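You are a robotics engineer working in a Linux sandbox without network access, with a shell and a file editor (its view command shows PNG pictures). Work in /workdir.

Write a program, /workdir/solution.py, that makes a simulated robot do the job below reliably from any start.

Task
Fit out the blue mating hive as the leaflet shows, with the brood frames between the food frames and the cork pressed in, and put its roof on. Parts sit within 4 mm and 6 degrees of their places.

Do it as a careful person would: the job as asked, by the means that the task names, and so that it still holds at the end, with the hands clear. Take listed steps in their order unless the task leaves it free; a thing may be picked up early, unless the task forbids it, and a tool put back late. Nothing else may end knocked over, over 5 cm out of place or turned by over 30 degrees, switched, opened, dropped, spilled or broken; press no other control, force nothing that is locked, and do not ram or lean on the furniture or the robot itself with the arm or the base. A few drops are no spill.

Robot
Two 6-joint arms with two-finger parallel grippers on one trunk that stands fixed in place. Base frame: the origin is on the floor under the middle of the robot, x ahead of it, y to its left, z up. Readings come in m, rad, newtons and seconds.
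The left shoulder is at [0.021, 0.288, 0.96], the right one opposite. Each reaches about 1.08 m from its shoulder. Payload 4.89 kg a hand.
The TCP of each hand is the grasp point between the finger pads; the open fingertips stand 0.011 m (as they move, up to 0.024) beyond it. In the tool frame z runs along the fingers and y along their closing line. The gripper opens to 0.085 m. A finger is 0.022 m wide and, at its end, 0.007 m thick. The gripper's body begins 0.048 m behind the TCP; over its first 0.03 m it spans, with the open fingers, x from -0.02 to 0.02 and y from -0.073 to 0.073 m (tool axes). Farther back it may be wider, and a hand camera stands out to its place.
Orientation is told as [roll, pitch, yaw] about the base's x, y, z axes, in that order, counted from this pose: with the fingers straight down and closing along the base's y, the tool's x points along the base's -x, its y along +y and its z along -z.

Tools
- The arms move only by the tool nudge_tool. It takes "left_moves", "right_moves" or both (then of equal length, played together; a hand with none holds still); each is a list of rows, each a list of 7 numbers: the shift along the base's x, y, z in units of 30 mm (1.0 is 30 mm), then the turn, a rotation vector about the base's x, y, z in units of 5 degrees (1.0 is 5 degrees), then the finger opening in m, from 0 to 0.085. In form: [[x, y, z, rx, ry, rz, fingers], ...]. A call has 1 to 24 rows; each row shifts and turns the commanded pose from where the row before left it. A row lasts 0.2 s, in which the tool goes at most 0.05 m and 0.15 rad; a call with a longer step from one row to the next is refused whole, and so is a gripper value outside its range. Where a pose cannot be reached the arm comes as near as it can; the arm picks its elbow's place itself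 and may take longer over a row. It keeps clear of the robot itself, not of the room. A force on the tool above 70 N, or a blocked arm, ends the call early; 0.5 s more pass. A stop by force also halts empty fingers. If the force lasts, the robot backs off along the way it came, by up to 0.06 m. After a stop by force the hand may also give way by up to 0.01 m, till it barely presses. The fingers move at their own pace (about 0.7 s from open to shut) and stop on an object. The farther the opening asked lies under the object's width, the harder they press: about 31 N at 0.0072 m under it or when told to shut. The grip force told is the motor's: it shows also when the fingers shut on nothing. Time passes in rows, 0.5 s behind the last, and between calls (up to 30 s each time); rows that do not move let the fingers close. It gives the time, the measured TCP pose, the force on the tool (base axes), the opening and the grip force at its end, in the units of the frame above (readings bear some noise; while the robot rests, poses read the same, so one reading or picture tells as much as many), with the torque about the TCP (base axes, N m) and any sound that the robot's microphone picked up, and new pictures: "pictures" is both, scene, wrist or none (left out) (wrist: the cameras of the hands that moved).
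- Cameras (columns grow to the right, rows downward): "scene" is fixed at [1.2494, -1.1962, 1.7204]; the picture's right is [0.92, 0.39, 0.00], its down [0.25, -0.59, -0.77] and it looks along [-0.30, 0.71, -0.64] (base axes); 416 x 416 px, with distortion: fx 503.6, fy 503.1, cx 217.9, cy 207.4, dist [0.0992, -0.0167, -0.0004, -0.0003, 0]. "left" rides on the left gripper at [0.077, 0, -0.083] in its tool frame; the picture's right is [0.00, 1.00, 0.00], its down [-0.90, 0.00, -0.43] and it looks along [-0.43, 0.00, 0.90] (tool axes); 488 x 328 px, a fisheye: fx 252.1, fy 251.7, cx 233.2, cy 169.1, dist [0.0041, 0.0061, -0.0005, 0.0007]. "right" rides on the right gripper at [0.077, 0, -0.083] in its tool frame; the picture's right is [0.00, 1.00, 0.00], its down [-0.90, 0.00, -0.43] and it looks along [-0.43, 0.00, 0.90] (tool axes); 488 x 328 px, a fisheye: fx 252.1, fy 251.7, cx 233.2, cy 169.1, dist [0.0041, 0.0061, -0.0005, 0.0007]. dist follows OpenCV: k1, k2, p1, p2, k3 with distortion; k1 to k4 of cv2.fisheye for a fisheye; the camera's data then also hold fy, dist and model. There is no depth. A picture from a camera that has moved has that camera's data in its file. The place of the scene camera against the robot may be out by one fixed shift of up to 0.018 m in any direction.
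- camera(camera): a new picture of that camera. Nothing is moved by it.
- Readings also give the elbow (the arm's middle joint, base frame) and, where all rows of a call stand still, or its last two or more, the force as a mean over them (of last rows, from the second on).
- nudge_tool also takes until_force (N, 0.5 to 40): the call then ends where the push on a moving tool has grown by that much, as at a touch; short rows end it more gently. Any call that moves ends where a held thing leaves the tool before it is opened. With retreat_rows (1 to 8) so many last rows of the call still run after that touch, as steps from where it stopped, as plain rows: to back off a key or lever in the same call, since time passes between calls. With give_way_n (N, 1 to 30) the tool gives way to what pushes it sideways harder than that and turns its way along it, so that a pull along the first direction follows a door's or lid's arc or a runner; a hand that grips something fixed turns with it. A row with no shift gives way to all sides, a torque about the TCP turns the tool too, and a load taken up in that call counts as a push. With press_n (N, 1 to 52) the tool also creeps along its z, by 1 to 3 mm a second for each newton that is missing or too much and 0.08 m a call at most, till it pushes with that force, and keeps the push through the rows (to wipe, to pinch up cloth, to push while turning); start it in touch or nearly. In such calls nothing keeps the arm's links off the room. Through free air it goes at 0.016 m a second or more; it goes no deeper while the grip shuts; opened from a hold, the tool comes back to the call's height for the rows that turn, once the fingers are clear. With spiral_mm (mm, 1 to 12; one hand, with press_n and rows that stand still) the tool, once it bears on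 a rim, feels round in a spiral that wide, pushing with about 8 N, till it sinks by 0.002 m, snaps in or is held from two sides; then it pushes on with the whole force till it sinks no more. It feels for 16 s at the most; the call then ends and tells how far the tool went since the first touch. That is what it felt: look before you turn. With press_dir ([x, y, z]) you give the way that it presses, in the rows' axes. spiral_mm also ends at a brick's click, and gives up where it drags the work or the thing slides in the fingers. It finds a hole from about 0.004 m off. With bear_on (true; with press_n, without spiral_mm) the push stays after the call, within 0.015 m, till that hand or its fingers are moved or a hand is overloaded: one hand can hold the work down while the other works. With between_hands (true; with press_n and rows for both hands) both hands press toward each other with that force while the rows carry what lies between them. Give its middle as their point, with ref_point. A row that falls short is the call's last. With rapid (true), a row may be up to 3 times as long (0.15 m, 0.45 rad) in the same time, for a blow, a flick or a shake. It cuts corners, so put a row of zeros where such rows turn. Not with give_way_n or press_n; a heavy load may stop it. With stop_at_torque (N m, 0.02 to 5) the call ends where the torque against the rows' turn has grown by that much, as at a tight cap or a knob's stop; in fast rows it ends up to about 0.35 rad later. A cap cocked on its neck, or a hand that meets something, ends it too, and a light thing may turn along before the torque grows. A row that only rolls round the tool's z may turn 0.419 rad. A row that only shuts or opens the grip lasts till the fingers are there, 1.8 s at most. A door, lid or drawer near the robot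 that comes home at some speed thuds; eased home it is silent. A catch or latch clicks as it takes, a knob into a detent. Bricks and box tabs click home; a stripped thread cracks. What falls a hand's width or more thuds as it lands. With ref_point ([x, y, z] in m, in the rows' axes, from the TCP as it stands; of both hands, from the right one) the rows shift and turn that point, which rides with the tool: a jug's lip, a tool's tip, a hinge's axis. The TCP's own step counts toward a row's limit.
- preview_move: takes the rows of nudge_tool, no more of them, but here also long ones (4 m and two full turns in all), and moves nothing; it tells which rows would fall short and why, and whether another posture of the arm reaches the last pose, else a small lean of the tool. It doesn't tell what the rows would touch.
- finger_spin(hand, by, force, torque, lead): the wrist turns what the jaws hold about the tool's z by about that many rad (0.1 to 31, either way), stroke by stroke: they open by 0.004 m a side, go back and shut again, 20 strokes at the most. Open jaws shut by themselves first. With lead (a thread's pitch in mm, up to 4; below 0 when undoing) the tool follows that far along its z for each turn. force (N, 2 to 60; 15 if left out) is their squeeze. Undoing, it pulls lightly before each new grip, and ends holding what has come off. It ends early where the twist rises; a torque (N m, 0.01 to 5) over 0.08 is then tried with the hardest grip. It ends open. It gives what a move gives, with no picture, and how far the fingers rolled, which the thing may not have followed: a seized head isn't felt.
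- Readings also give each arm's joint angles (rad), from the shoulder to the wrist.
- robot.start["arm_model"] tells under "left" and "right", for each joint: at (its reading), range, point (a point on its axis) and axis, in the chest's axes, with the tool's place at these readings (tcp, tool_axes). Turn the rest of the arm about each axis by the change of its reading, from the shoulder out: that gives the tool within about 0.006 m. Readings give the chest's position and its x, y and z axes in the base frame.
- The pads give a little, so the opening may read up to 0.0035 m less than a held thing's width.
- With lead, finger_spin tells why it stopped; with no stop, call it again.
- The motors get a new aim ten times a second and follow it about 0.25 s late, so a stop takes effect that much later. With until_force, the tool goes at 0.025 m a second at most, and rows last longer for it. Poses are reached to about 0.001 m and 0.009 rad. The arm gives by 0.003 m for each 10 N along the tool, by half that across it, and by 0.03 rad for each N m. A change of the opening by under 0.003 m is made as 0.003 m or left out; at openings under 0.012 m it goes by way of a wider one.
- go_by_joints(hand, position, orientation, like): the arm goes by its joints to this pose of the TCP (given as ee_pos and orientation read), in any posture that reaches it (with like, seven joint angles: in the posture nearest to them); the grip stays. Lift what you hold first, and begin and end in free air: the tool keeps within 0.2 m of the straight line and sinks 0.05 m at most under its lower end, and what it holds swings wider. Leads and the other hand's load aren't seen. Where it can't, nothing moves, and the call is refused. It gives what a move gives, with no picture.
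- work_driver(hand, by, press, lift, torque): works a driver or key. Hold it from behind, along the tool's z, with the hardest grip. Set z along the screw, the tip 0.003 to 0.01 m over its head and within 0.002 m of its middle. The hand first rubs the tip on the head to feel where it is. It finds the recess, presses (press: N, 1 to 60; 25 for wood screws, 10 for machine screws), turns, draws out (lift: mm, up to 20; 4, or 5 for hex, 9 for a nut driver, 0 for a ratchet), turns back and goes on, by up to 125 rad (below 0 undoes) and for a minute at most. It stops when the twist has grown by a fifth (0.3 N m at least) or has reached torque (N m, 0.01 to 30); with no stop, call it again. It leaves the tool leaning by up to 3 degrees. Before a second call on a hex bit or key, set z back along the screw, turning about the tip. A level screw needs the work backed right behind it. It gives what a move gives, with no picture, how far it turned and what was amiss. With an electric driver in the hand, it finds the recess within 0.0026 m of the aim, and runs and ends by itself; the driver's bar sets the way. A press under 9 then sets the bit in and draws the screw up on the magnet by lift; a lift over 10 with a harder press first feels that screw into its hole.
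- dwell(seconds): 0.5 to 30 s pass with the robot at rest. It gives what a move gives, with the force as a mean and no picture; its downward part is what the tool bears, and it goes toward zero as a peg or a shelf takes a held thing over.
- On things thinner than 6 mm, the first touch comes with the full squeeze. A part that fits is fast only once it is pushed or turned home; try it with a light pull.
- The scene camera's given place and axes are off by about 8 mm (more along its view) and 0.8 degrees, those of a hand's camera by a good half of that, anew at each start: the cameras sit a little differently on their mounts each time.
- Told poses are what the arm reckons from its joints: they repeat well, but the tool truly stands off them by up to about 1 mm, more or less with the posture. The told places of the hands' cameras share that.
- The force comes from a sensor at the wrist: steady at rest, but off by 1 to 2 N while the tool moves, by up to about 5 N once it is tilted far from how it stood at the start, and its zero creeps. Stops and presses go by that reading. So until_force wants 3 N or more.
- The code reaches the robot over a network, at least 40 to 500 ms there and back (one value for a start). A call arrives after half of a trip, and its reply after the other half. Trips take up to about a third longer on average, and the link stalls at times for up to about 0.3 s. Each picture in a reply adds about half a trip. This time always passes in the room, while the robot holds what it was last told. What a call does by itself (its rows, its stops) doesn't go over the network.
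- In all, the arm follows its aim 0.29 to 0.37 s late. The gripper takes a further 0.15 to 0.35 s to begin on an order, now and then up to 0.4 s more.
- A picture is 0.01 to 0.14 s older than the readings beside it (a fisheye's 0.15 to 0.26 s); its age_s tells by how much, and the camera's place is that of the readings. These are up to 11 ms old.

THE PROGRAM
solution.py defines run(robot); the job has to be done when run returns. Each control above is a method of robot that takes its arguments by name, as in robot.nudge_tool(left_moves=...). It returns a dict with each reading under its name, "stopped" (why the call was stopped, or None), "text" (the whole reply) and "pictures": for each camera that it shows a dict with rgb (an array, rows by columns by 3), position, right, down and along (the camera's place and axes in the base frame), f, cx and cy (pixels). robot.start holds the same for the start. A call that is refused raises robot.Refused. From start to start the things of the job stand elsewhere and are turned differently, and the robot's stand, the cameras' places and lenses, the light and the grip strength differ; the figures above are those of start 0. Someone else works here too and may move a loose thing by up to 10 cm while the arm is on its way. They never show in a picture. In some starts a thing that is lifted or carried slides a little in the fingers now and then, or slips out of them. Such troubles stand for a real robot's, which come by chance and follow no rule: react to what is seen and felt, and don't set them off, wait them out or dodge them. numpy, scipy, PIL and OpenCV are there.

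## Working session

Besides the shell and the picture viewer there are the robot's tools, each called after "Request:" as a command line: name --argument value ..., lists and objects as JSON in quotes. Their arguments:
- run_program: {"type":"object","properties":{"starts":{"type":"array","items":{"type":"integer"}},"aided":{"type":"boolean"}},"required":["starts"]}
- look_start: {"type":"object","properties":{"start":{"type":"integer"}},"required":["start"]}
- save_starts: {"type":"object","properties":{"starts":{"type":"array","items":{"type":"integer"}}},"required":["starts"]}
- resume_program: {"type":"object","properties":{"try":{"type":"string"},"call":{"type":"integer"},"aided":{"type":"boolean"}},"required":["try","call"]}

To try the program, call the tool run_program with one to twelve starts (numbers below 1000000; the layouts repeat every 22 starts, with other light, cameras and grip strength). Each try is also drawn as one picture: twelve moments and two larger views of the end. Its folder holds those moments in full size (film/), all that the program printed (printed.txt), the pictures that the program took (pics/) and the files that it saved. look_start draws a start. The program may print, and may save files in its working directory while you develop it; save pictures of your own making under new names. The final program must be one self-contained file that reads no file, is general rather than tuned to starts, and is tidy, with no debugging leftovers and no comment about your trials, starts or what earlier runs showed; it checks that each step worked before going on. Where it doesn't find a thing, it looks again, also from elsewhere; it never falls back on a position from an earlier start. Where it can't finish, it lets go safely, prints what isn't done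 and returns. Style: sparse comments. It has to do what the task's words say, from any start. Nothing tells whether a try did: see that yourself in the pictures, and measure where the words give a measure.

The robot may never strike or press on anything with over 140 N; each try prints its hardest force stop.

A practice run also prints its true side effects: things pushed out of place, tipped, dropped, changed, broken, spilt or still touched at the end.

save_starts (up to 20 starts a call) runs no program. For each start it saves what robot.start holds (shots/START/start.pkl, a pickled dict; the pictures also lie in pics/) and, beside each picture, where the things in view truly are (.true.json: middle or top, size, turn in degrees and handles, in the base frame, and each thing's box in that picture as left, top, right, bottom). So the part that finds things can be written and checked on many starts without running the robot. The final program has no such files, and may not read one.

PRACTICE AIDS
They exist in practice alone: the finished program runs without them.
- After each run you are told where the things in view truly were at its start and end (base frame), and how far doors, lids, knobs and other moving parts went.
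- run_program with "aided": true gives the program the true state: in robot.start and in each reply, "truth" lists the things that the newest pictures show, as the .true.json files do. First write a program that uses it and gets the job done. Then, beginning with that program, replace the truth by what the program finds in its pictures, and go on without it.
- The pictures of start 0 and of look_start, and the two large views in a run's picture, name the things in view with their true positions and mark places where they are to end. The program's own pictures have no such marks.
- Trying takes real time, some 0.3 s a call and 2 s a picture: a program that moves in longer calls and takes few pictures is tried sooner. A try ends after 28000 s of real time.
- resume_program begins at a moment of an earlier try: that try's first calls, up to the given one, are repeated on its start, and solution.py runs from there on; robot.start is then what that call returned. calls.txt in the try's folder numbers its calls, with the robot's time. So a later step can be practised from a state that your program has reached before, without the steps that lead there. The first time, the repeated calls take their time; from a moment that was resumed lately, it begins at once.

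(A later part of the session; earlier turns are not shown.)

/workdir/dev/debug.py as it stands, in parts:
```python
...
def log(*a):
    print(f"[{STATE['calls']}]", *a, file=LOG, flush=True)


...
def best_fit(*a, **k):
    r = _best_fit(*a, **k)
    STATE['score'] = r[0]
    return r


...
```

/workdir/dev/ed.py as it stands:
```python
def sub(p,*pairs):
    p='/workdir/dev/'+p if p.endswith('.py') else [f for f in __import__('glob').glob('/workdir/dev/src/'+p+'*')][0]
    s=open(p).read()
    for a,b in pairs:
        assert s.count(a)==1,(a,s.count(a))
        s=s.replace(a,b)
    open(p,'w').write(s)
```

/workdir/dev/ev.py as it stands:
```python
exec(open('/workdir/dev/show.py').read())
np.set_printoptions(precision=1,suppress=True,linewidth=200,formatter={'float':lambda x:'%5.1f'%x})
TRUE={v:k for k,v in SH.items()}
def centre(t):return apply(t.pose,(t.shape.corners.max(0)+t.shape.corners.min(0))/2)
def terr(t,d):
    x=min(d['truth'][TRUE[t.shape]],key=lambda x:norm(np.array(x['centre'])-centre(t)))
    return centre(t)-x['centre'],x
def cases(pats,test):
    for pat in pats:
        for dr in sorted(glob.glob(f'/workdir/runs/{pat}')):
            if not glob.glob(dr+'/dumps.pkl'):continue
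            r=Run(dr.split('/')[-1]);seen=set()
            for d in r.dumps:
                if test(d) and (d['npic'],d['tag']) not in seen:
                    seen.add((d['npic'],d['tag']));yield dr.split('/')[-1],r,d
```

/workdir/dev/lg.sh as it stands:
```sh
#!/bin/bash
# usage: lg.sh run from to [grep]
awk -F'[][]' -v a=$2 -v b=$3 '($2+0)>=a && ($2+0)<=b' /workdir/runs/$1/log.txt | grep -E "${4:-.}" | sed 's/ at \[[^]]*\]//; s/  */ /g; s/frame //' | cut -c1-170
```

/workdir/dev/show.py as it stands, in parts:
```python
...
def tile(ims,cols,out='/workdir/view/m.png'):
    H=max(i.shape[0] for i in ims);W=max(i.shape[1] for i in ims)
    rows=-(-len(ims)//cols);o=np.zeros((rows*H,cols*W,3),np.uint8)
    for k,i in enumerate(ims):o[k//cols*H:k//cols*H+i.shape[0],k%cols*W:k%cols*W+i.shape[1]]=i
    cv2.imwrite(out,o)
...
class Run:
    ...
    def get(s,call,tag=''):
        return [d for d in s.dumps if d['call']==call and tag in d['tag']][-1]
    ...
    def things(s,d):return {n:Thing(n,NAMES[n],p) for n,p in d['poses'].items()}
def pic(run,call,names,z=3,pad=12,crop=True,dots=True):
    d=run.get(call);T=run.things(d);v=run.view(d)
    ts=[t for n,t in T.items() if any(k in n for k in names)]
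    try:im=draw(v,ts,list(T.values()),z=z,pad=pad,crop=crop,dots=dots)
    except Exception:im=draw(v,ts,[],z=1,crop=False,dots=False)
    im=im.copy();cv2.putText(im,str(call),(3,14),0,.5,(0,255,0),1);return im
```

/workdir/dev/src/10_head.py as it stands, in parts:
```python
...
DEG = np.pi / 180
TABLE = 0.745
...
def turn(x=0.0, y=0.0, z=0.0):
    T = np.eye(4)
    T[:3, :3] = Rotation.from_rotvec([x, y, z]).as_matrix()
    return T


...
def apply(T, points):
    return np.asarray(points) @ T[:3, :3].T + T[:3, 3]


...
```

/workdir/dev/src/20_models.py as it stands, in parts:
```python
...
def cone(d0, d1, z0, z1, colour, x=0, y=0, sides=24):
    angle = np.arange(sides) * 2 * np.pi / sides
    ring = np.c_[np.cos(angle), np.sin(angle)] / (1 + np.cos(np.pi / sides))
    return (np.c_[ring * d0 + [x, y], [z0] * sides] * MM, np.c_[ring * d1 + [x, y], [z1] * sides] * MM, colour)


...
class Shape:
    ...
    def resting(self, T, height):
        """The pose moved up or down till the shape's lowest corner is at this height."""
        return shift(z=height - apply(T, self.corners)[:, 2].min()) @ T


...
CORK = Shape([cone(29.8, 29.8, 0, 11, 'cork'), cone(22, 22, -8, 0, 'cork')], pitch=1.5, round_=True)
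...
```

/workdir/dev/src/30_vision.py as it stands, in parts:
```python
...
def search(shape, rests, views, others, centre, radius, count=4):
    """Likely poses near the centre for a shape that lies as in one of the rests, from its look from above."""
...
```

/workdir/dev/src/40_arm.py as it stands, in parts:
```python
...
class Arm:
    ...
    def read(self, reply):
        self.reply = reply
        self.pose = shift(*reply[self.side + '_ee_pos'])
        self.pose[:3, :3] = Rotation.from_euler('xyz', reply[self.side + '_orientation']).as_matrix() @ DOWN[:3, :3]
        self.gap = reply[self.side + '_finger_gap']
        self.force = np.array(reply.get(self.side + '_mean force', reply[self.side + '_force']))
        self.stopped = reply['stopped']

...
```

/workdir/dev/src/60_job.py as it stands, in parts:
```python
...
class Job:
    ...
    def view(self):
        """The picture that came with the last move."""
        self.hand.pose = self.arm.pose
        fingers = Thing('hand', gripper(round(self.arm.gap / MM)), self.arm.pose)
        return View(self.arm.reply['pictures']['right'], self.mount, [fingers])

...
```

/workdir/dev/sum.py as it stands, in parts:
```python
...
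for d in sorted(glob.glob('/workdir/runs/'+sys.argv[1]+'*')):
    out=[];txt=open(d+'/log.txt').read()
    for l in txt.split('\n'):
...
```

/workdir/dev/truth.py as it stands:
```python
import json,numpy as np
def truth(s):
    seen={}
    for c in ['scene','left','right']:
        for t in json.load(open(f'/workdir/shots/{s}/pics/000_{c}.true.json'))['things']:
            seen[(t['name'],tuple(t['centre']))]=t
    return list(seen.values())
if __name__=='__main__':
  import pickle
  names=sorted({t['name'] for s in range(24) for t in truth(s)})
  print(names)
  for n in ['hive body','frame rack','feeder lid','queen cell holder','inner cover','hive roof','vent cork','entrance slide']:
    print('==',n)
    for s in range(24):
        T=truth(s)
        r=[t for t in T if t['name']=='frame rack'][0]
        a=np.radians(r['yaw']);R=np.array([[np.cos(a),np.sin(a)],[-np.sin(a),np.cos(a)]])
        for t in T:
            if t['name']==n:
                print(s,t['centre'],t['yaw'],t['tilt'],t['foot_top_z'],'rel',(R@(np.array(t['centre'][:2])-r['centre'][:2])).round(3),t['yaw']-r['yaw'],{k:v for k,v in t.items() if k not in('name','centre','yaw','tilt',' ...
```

```bash
cd /workdir; cat > dev/p.py <<'E'
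exec(open('/workdir/dev/show.py').read())
# p.py cols zoom pad run:call:names ...
cols,z,pad=map(int,sys.argv[1:4]);ims=[]
for a in sys.argv[4:]:
    pat,call,names=a.split(':');r=Run(pat)
    for c in call.split(','):ims.append(pic(r,int(c),names.split(','),z=z,pad=pad,crop=pad>0))
tile(ims,cols)
E
python3 dev/p.py 3 3 55 021_start1:241,248,249,256,293,294:cork
```

```text
(no output)
```

View /workdir/view/m.png

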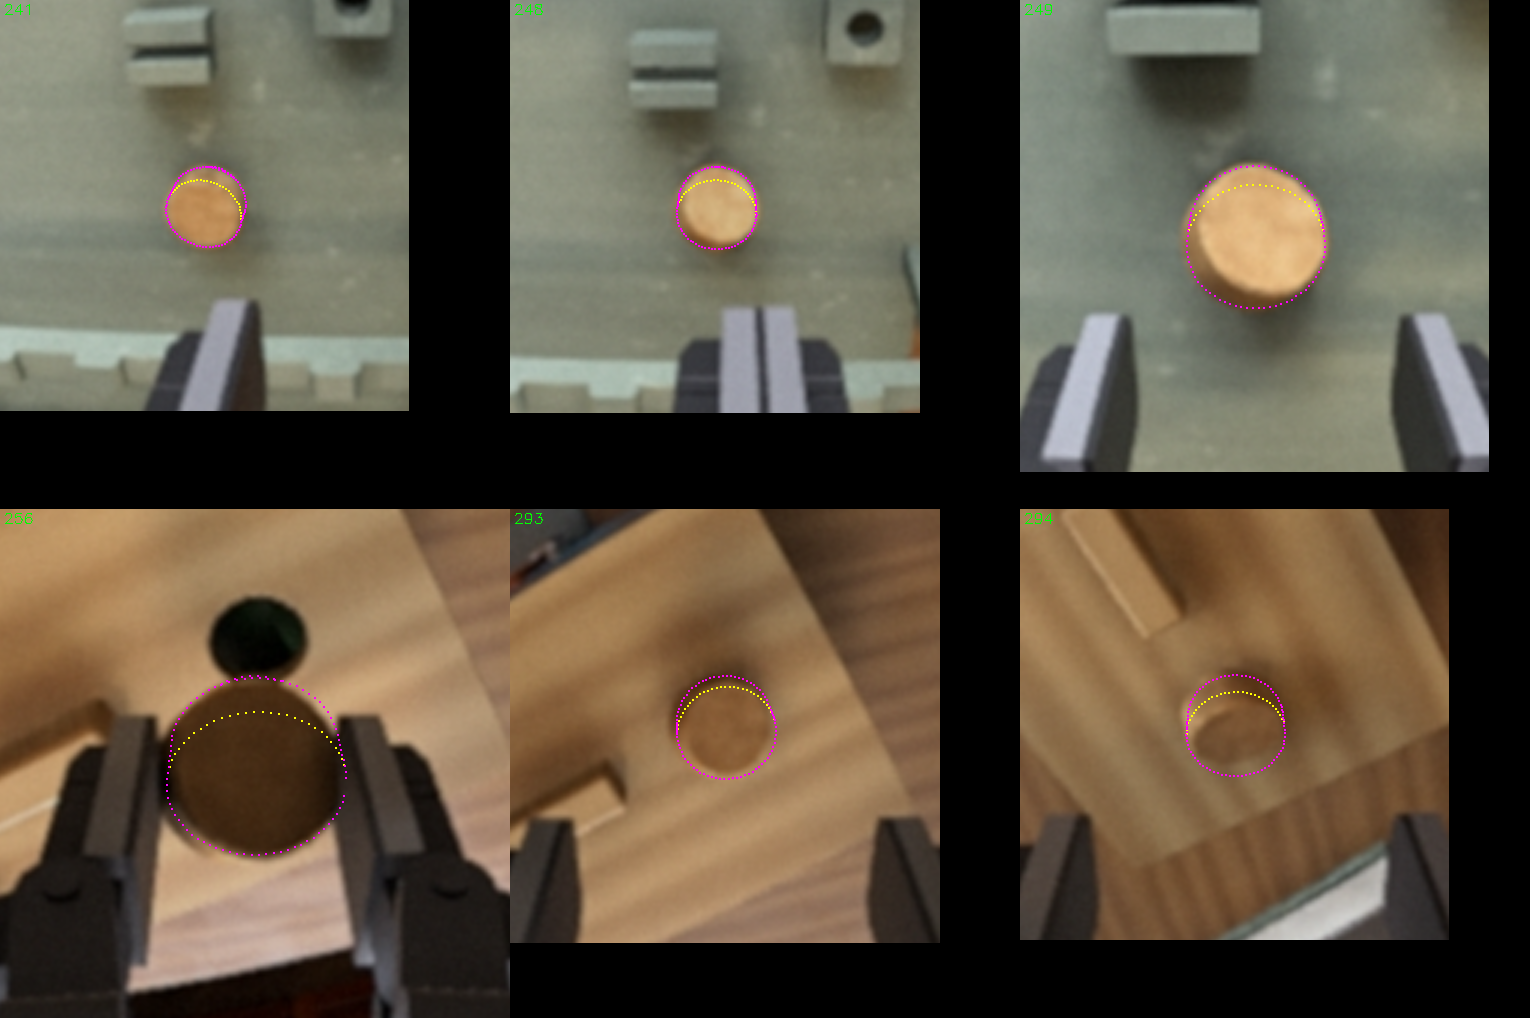

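```bash
cd /workdir; dev/lg.sh 021_start19 175 180 | grep -v '\^locate'; dev/lg.sh 021_start19 234 248 | grep -v '\^locate'; dev/lg.sh 021_start7 198 212 | grep -v '\^locate'; dev/lg.sh 021_start5 77 92 | grep -v '\^locate';  python3 dev/p.py 3 1 0 021_start0:277,372,363:cover 021_start19:245,246:roof 021_start19:177:cover
```

```text
[176] match hive False score 0.12 yaw 33.6 tilt 0.0 | err [-1.2 1.9 -0.3] dyaw 0.6 truetilt 0
[176] match inner cover True score 0.68 yaw 33.5 tilt 1.1 | err [-1.4 -0.2 0.8] dyaw -0.5 truetilt 0
[176] SEATED inner cover 0.9 [-0.4 -0.7 0. ]
[177] match rack True score 0.43 yaw -45.3 tilt 0.1 | err [ 0.3 1.9 -0. ] dyaw -0.3 truetilt 0
[177] match queen cell holder False score 0.19 unknown
[178] match rack True score 0.52 yaw -45.5 tilt 0.0 | err [-0.1 1.8 0. ] dyaw -0.5 truetilt 0
[178] match queen cell holder False score 0.18 unknown
[179] match rack True score 0.50 yaw -45.5 tilt 0.1 | err [-0.2 1.7 0.2] dyaw -0.5 truetilt 0
[179] match queen cell holder True score 0.60 yaw -0.0 tilt 0.0 | err [-1.5 0.9 -0. ] dyaw -73.0 truetilt 0
[179] plan queen cell holder w 20 grasp yaw -120 lean 0 tip [-0. -0. 2.] seat yaw 0 0.8s
[234] fetched roof True gap 14.0
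[237] hold score 0.47 gap 14.0 slip [ 0.2 -0.8 0.8] [ 0.5 0.4 -0.2] 0.3s yaw -146.0 tilt 1.0 | err [-1.5 0.3 -0. ] dyaw -0.0 truetilt 1
[237] match inner cover True score 0.38 yaw 33.2 tilt 0.0 | err [-1.4 -0.2 -0.1] dyaw 0.2 truetilt 0
[240] hold score 0.39 gap 14.0 slip [-0. -0.4 1.3] [ 0.4 0.6 -0.2] 0.3s yaw -146.7 tilt 0.3 | err [-0.8 -0.2 -0.3] dyaw 0.3 truetilt 0
[242] lower stopped True part-seat [ 0.4 -0.2 0.2] force [ 1. -0.2 -0.1]
[245] match inner cover False score 0.00 yaw 33.2 tilt 0.0 | err [-1.4 -0.2 -0.1] dyaw 0.2 truetilt 0
[245] match roof True score 0.51 yaw -147.5 tilt 1.6 | err [ 0.6 0.4 -0.5] dyaw -0.5 truetilt 0
[246] match inner cover False score 0.00 yaw 33.2 tilt 0.0 | err [-1.4 -0.2 -0.1] dyaw 0.2 truetilt 0
[246] match roof True score 0.56 yaw -147.5 tilt 1.5 | err [ 0.6 0.8 -0.7] dyaw -0.5 truetilt 0
[246] NOT SEATED roof 4.9 [ 1.5 -0.3 -0. ]
[246] attempt TROUBLE the roof does not sit right
[247] match inner cover False score 0.00 yaw 33.2 tilt 0.0 | err [-1.4 -0.2 -0.1] dyaw 0.2 truetilt 0
[247] match inner cover False score 0.03 yaw 33.2 tilt 0.0 | err [-1.4 -0.2 -0.1] dyaw 0.2 truetilt 0
[198] match cork True score 0.64 yaw -0.1 tilt 0.1 | err [ 1.4 -1.5 0.4] dyaw 45.9 truetilt 0
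[198] plan cork w 30 grasp yaw 60 lean 0 tip [0. 0. 2.] seat yaw 0 0.6s
[199] match cork True score 0.72 yaw -0.2 tilt 0.2 | err [ 0.9 -1.1 0.4] dyaw 45.8 truetilt 0
[199] match cork True score 0.68 yaw -0.4 tilt 0.4 | err [ 1. -1. -0.1] dyaw 45.6 truetilt 0
[204] fetched cork True gap 29.7
[205] ! stopped in row 9 (right hand): the held thing left the tool; [-0.4 0.2 -0.6] [645.6 -64.3 948. ] []
[205] attempt TROUBLE it slipped out of the fingers
[209] match inner cover True score 0.56 yaw 81.9 tilt 0.0 | err [ 2. -0.1 0.5] dyaw -0.1 truetilt 0
[210] match cork False score 0.00 yaw 31.8 tilt 0.1 | err [ 55.2 -41.9 -7.5] dyaw 56.8 truetilt 0
[210] match cork True score 0.66 yaw -0.0 tilt 0.1 | err [ 0.3 -1.1 0.6] dyaw 25.0 truetilt 0
[210] plan cork w 30 grasp yaw 45 lean 0 tip [0. 0. 2.] seat yaw 0 0.6s
[211] match cork True score 0.72 yaw 0.4 tilt 0.3 | err [ 0.5 -0.8 0.6] dyaw 25.4 truetilt 0
[211] match cork True score 0.68 yaw 0.9 tilt 0.5 | err [ 0.5 -0.8 0.5] dyaw 25.9 truetilt 0
[77] match first brood True score 0.42 yaw -41.8 tilt 0.4 | err [1.5 0.3 0.4] dyaw 0.2 truetilt 0
[77] plan first brood w 30 grasp yaw 0 lean 0 tip [ 0. 0. 10.] seat yaw 0 0.0s
[78] match first brood True score 0.53 yaw -42.2 tilt 0.9 | err [ 1.8 -0.6 -0.7] dyaw -0.2 truetilt 0
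[78] match first brood True score 0.47 yaw -42.2 tilt 1.0 | err [ 1.7 -0.4 -0.4] dyaw -0.2 truetilt 0
[83] ! stopped in row 3 (right hand): the held thing left the tool; [ 0.1 0.2 -0.3] [566.4 -80. 901.9] []
[83] attempt TROUBLE it slipped out of the fingers
[87] match hive True score 0.48 yaw 64.1 tilt 0.1 | err [ 0.8 0.7 -0.1] dyaw 0.1 truetilt 0
[89] match first brood False score 0.07 yaw -42.5 tilt 0.9 | err [ 1.4 -0.8 -18.9] dyaw -0.5 truetilt 0
[89] match first brood True score 0.39 yaw -41.9 tilt 0.4 | err [1.1 0.7 0.8] dyaw 0.1 truetilt 0
[89] plan first brood w 30 grasp yaw 0 lean 0 tip [ 0. 0. 10.] seat yaw 0 0.0s
[90] match first brood True score 0.52 yaw -42.2 tilt 0.9 | err [ 1.8 -0.3 -0.7] dyaw -0.2 truetilt 0
[90] match first brood True score 0.47 yaw -42.4 tilt 1.2 | err [ 1.7 -0.2 -0.3] dyaw -0.4 truetilt 0
```

View /workdir/view/m.png

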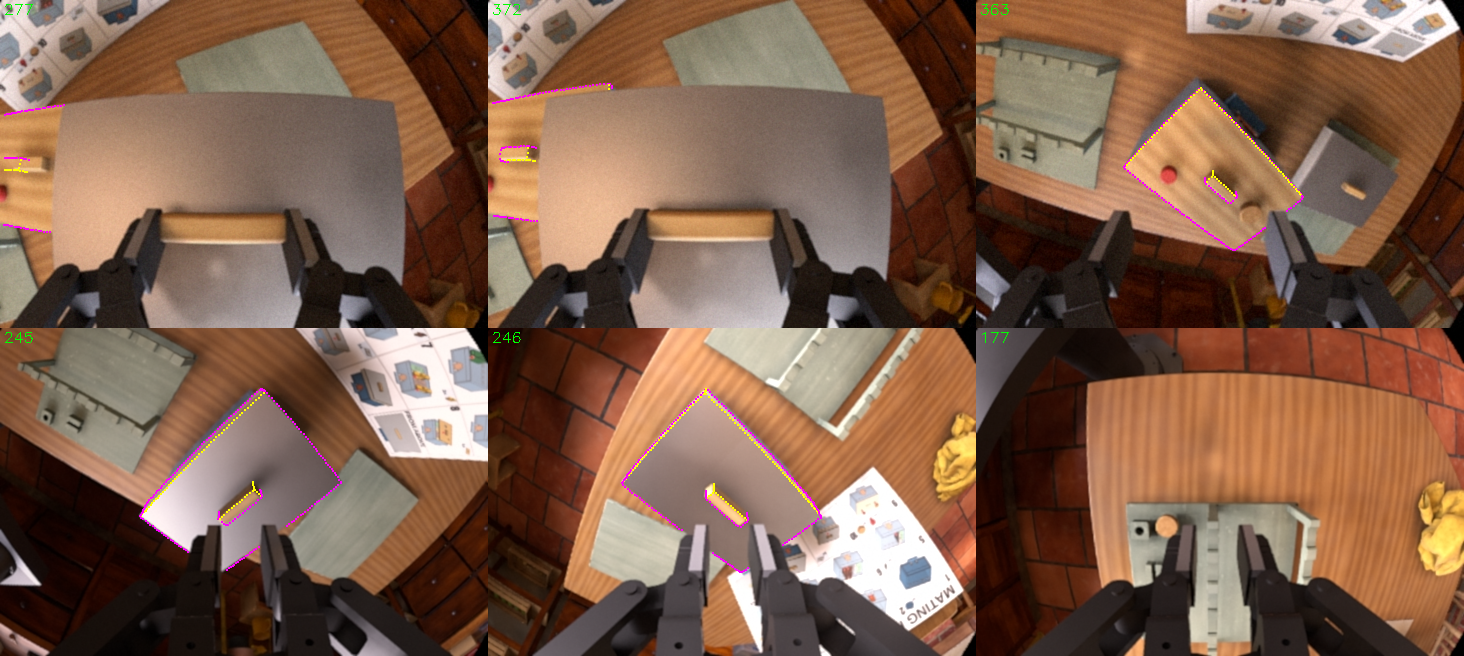

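```bash
cd /workdir; python3 - <<'E'
import sys;sys.path.insert(0,'/workdir/dev')
from ed import sub
sub('20',("cone(22, 22, -8, 0, 'cork')","cone(18, 22, -8, 0, 'cork')"))
sub('50',("turn(y=63 * DEG)","turn(y=53 * DEG)"))
E
cat > dev/t11.py <<'E'
exec(open('/workdir/dev/ev.py').read())
def test(r,ds,label):
    d=ds[-1];T=r.things(d);V=[r.view(x) for x in ds];c=T['cork'];oth=[t for n,t in T.items() if n!='cork']
    floor=apply(c.pose,CORK.corners)[:,2].min();floor=TABLE+0.008*(floor>TABLE+0.004)
    out=[]
    for rest in (np.eye(4),turn(y=53*DEG),turn(y=np.pi)):
        G=search(CORK,[CORK.resting(rest,floor)],V,oth,c.middle,0.03,6)
        s,P=best_fit(c,G,V,oth,(8,8,1.5,1,1,6))
        out.append(s)
    print(label,'%.2f %.2f %.2f'%tuple(out),terr(c,d)[1]['tilt'])
r=Run('021_start1')
for cs in ([241],[248],[249],[248,249]):test(r,[r.get(c) for c in cs],str(cs))
for name,r,d in cases(['021*','020*'],lambda d:d['tag']=='match cork' and d['poses']['cork'][2,3]<0.8 and d['call']>10):
    test(r,[d],name+' '+str(d['call']))
E
python3 dev/t11.py
```

```text
[241] 0.70 0.70 0.61 0
[248] 0.65 0.71 0.57 52
[249] 0.63 0.75 0.46 52
[248, 249] 0.62 0.71 0.50 52
021_start0 230 0.59 0.59 0.43 0
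021_start0 231 0.73 0.70 0.35 0
021_start1 233 0.64 0.65 0.51 0
021_start1 234 0.78 0.74 0.40 0
021_start1 241 0.18 0.17 0.16 0
021_start1 248 0.65 0.67 0.57 52
021_start1 249 0.63 0.75 0.45 52
021_start14 204 0.68 0.68 0.52 0
021_start14 205 0.76 0.72 0.45 0
021_start19 196 0.61 0.62 0.46 0
021_start19 197 0.51 0.48 0.32 0
021_start5 194 0.73 0.68 0.55 0
021_start5 195 0.76 0.71 0.48 0
021_start5 197 0.22 0.23 0.19 0
021_start5 198 0.78 0.74 0.46 0
021_start7 198 0.65 0.64 0.50 0
021_start7 199 0.72 0.70 0.41 0
021_start7 210 0.01 0.01 0.01 0
021_start7 211 0.72 0.70 0.39 0
020_start0 279 0.63 0.62 0.46 0
020_start0 280 0.71 0.67 0.43 0
020_start17 203 0.71 0.68 0.54 0
020_start17 204 0.87 0.81 0.47 0
020_start2 230 0.72 0.71 0.56 0
020_start2 231 0.86 0.83 0.41 0
020_start20 211 0.80 0.80 0.65 0
020_start20 212 0.85 0.80 0.55 0
020_start4 201 0.77 0.77 0.62 0
020_start4 202 0.83 0.80 0.46 0
```

```bash
cd /workdir; for f in runs/0[12]*/log.txt; do grep -B1 -H -E "left the tool|left the fingers" $f | sed 's/runs\///; s/\/log.txt//; s/  */ /g' | cut -c1-150; done; ls runs | tr '\n' ' '; echo; grep -h "hold score" -A0 runs/021*/log.txt | wc -l; for f in runs/02*/log.txt; do awk '/fetched cork/{c=1} /hold score/&&c==1{print $4,$6; c=0}' $f; done | tr '\n' ';'
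```

```text
016_start14-[137] fetched first food frame True gap 29.9
016_start14:[138] ! stopped in row 20 (right hand): the held thing left the tool [-0.2 0.7 -0.9] [ 708. -172.6 1003.2] []
018_start7-[13] fetched entrance slide True gap 28.0
018_start7:[14] ! stopped in row 24 (right hand): the held thing left the tool [-0.4 -0.1 -0.1] [ 922.8 -170.5 976.3] []
020_start7-[84] match first brood frame True score 0.42 at [651 55 813] yaw -45.4 tilt 0.8 | err [ 2. -0.6 -1. ] dyaw 0.6 truetilt 0
020_start7:[89] ! stopped in row 3 (right hand): the held thing left the tool; [-0.5 -0.3 -0.7] [650.7 55.9 903.4] []
--
020_start7-[128] match first brood frame True score 0.43 at [652 56 813] yaw -45.2 tilt 0.5 | err [ 1.6 -0.5 -1.2] dyaw -0.2 truetilt 0
020_start7:[133] ! stopped in row 3 (right hand): the held thing left the tool; [-0.3 -0.2 -1.1] [651.8 56.7 902.1] []
021_start5-[78] match first brood frame True score 0.47 at [567 -80 814] yaw -42.2 tilt 1.0 | err [ 1.7 -0.4 -0.4] dyaw -0.2 truetilt 0
021_start5:[83] ! stopped in row 3 (right hand): the held thing left the tool; [ 0.1 0.2 -0.3] [566.4 -80. 901.9] []
021_start7-[204] fetched cork True gap 29.7
021_start7:[205] ! stopped in row 9 (right hand): the held thing left the tool; [-0.4 0.2 -0.6] [645.6 -64.3 948. ] []
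002_start1 004_start0 005_start13 006_start13 007_start15 008_start15 009_start15 010_start110 010_start111 010_start112 010_start113 010_start114 010_start115 010_start116 010_start117 010_start118 010_start119 010_start120 011_start121 011_start122 011_start123 011_start124 011_start125 011_start126 011_start127 011_start128 011_start129 011_start130 011_start131 012_start15 013_start0 013_start10 013_start14 013_start15 014_start0 014_start10 014_start14 014_start15 015_start0 015_start10 015_start14 015_start15 016_start0 016_start10 016_start14 016_start15 017_start0 018_start0 018_start1 018_start10 018_start14 018_start17 018_start20 018_start3 018_start7 019_start15 020_start0 020_start1 020_start17 020_start2 020_start20 020_start4 020_start5 020_start7 021_start0 021_start1 021_start14 021_start19 021_start5 021_start7 
367
0.24 29.6;0.44 29.6;0.38 29.5;0.44 29.7;0.35 29.3;0.24 29.6;0.08 31.6;0.34 29.5;0.20 30.1;0.42 29.2;0.22 30.1;
```

```bash
cd /workdir; python3 - <<'E'
import re,glob,numpy as np,collections
S=collections.defaultdict(list)
for f in sorted(glob.glob('runs/021*/log.txt')):
    name=None
    for l in open(f):
        if m:=re.search(r'fetched (.*) True',l):name=m[1].split()[-1]
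        if m:=re.search(r'\[(\d+)\]\s+hold score (\S+) gap (\S+) slip \[(.*?)\] \[(.*?)\] (\S+)s .* tilt (\S+) \| err \[(.*?)\] dyaw (\S+) truetilt (\d+)',l):
            S[name].append((float(m[2]),float(m[6]),abs(float(m[7])-float(m[10]))))
            if abs(float(m[7])-float(m[10]))>2.5 or abs(np.array(m[4].split(),float)).max()>3.5:print(f[5:16],name,re.sub(' +',' ',l)[:170].strip())
for k,v in S.items():v=np.array(v);print(k,len(v),np.percentile(v[:,0],[0,10,50,90]).round(2),'wide',(v[:,1]>2).mean().round(2),'tilterr',np.percentile(v[:,2],[50,90,100]).round(1))
E
```

```text
021_start0/ holder [221] hold score 0.52 gap 20.0 slip [2.2 1. 0.8] [-0. -5. -0.] 0.3s at [ 808 -215 929] yaw 109.0 tilt 5.2 | err [ 0.3 -2.6 -0.9] dyaw -82.0 truetilt 2
021_start1/ frame [162] hold score 0.48 gap 30.0 slip [-3.6 -0.9 -0.8] [-0.1 0.4 0. ] 0.6s at [ 779 -157 944] yaw 147.3 tilt 0.8 | err [-0.6 2.4 -1.2] dyaw 0.3 truetilt 1
021_start1/ frame [165] hold score 0.42 gap 30.0 slip [-3.7 -1. -1. ] [ 0.2 -0. 0.2] 0.6s at [ 781 -158 856] yaw 146.5 tilt 0.6 | err [-1.2 2.6 -0.8] dyaw -0.5 truetilt 0
021_start1/ cork [256] hold score 0.08 gap 31.6 slip [0. 0. 0.] [0. 0. 0.] 3.7s at [ 892 -228 924] yaw 162.2 tilt 0.3 | err [ 1. 0.5 -4.5] dyaw 55.2 truetilt 49
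021_start1/ cork [259] hold score 0.07 gap 31.6 slip [0. 0. 0.] [0. 0. 0.] 4.4s at [ 894 -228 897] yaw 162.2 tilt 0.2 | err [ 1. 0.6 -4.1] dyaw 55.2 truetilt 49
021_start14 slide [14] hold score 0.58 gap 28.1 slip [ 2.1 -0.6 4.3] [-0. 0.6 0.1] 0.2s at [ 894 -336 922] yaw 66.8 tilt 3.4 | err [ 0.5 0.3 -0.2] dyaw -0.2 truetilt 3
021_start14 slide [17] hold score 0.59 gap 28.1 slip [ 5. -0.9 1.1] [-0.1 0.9 0.1] 0.3s at [ 899 -338 827] yaw 66.9 tilt 5.7 | err [ 3.9 -1. 2.1] dyaw -0.1 truetilt 5
021_start14 cover [179] hold score 0.54 gap 14.0 slip [-0.4 0. 7.4] [-0.4 -1.2 0.1] 0.3s at [ 632 -258 952] yaw 67.1 tilt 1.1 | err [0.7 1.6 0.1] dyaw 0.1 truetilt 1
021_start14 cover [182] hold score 0.52 gap 14.0 slip [-0.4 0.2 7.7] [-0.4 -1. -0.2] 0.3s at [ 827 -308 893] yaw 67.3 tilt 0.4 | err [ 0.9 1. -0.3] dyaw 0.3 truetilt 1
021_start14 roof [252] hold score 0.45 gap 14.0 slip [-4.7 0.6 3.9] [ 0.1 -0.5 0. ] 0.3s at [ 993 -431 937] yaw 67.9 tilt 0.6 | err [0.4 0.3 0.4] dyaw -0.1 truetilt 1
021_start14 roof [255] hold score 0.43 gap 14.0 slip [-4.7 0.5 4.7] [-0.2 -0.4 -0.1] 0.2s at [ 828 -309 921] yaw 66.8 tilt 0.3 | err [0.6 0.1 0.3] dyaw -0.2 truetilt 1
021_start19 lid [60] hold score 0.40 gap 25.9 slip [ 4.9 -0. -1.1] [ 0.4 -0.5 0.1] 6.4s at [ 756 -358 872] yaw 33.2 tilt 0.6 | err [2.3 2.1 1.3] dyaw 0.2 truetilt 3
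021_start19 frame [131] hold score 0.48 gap 30.1 slip [ 0.3 -0.8 5.8] [-0.3 0.8 -0.2] 0.4s at [ 795 -329 936] yaw 34.0 tilt 0.8 | err [0.7 0.8 0.4] dyaw -0.0 truetilt 1
021_start19 frame [134] hold score 0.39 gap 30.1 slip [ 0.7 -1.3 5.2] [-0.2 0.7 -0.2] 0.4s at [ 794 -331 856] yaw 34.0 tilt 0.3 | err [0.4 1.6 1. ] dyaw -0.0 truetilt 0
021_start5/ feeder [35] hold score 0.54 gap 2.7 slip [ 1.7 -1. 4.2] [ 0. -0. -0.1] 0.3s at [ 726 -413 851] yaw 63.7 tilt 0.7 | err [0.6 0.8 0.5] dyaw -0.3 truetilt 0
021_start5/ roof [239] hold score 0.56 gap 13.9 slip [-1.1 0.6 3.6] [ 0.3 -0.5 -0.4] 0.3s at [ 759 -350 917] yaw 64.2 tilt 0.4 | err [0.9 0.4 0. ] dyaw 0.2 truetilt 1
021_start7/ slide [25] hold score 0.54 gap 28.0 slip [ 2. -0.5 7.7] [ 0.2 1.2 -0.1] 0.2s at [ 916 -167 821] yaw 81.7 tilt 5.7 | err [ 0. 0.6 -4.8] dyaw -0.3 truetilt 4
slide 13 [0.53 0.54 0.58 0.66] wide 0.0 tilterr [0.4 1.1 1.7]
feeder 14 [0.46 0.48 0.5  0.66] wide 0.0 tilterr [0.3 1.5 2.2]
lid 14 [0.39 0.4  0.5  0.57] wide 0.07 tilterr [1.  2.2 2.5]
excluder 19 [0.4  0.47 0.48 0.54] wide 0.0 tilterr [0.2 0.5 1. ]
frame 59 [0.25 0.39 0.5  0.62] wide 0.05 tilterr [0.4 0.8 1.4]
cover 14 [0.23 0.29 0.49 0.61] wide 0.14 tilterr [0.3 0.6 0.9]
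holder 12 [0.13 0.22 0.52 0.59] wide 0.17 tilterr [0.8 1.8 3.2]
cork 12 [0.07 0.09 0.24 0.42] wide 0.75 tilterr [ 0.9 44.  48.8]
roof 27 [0.31 0.33 0.34 0.48] wide 0.56 tilterr [0.6 0.9 1. ]
```

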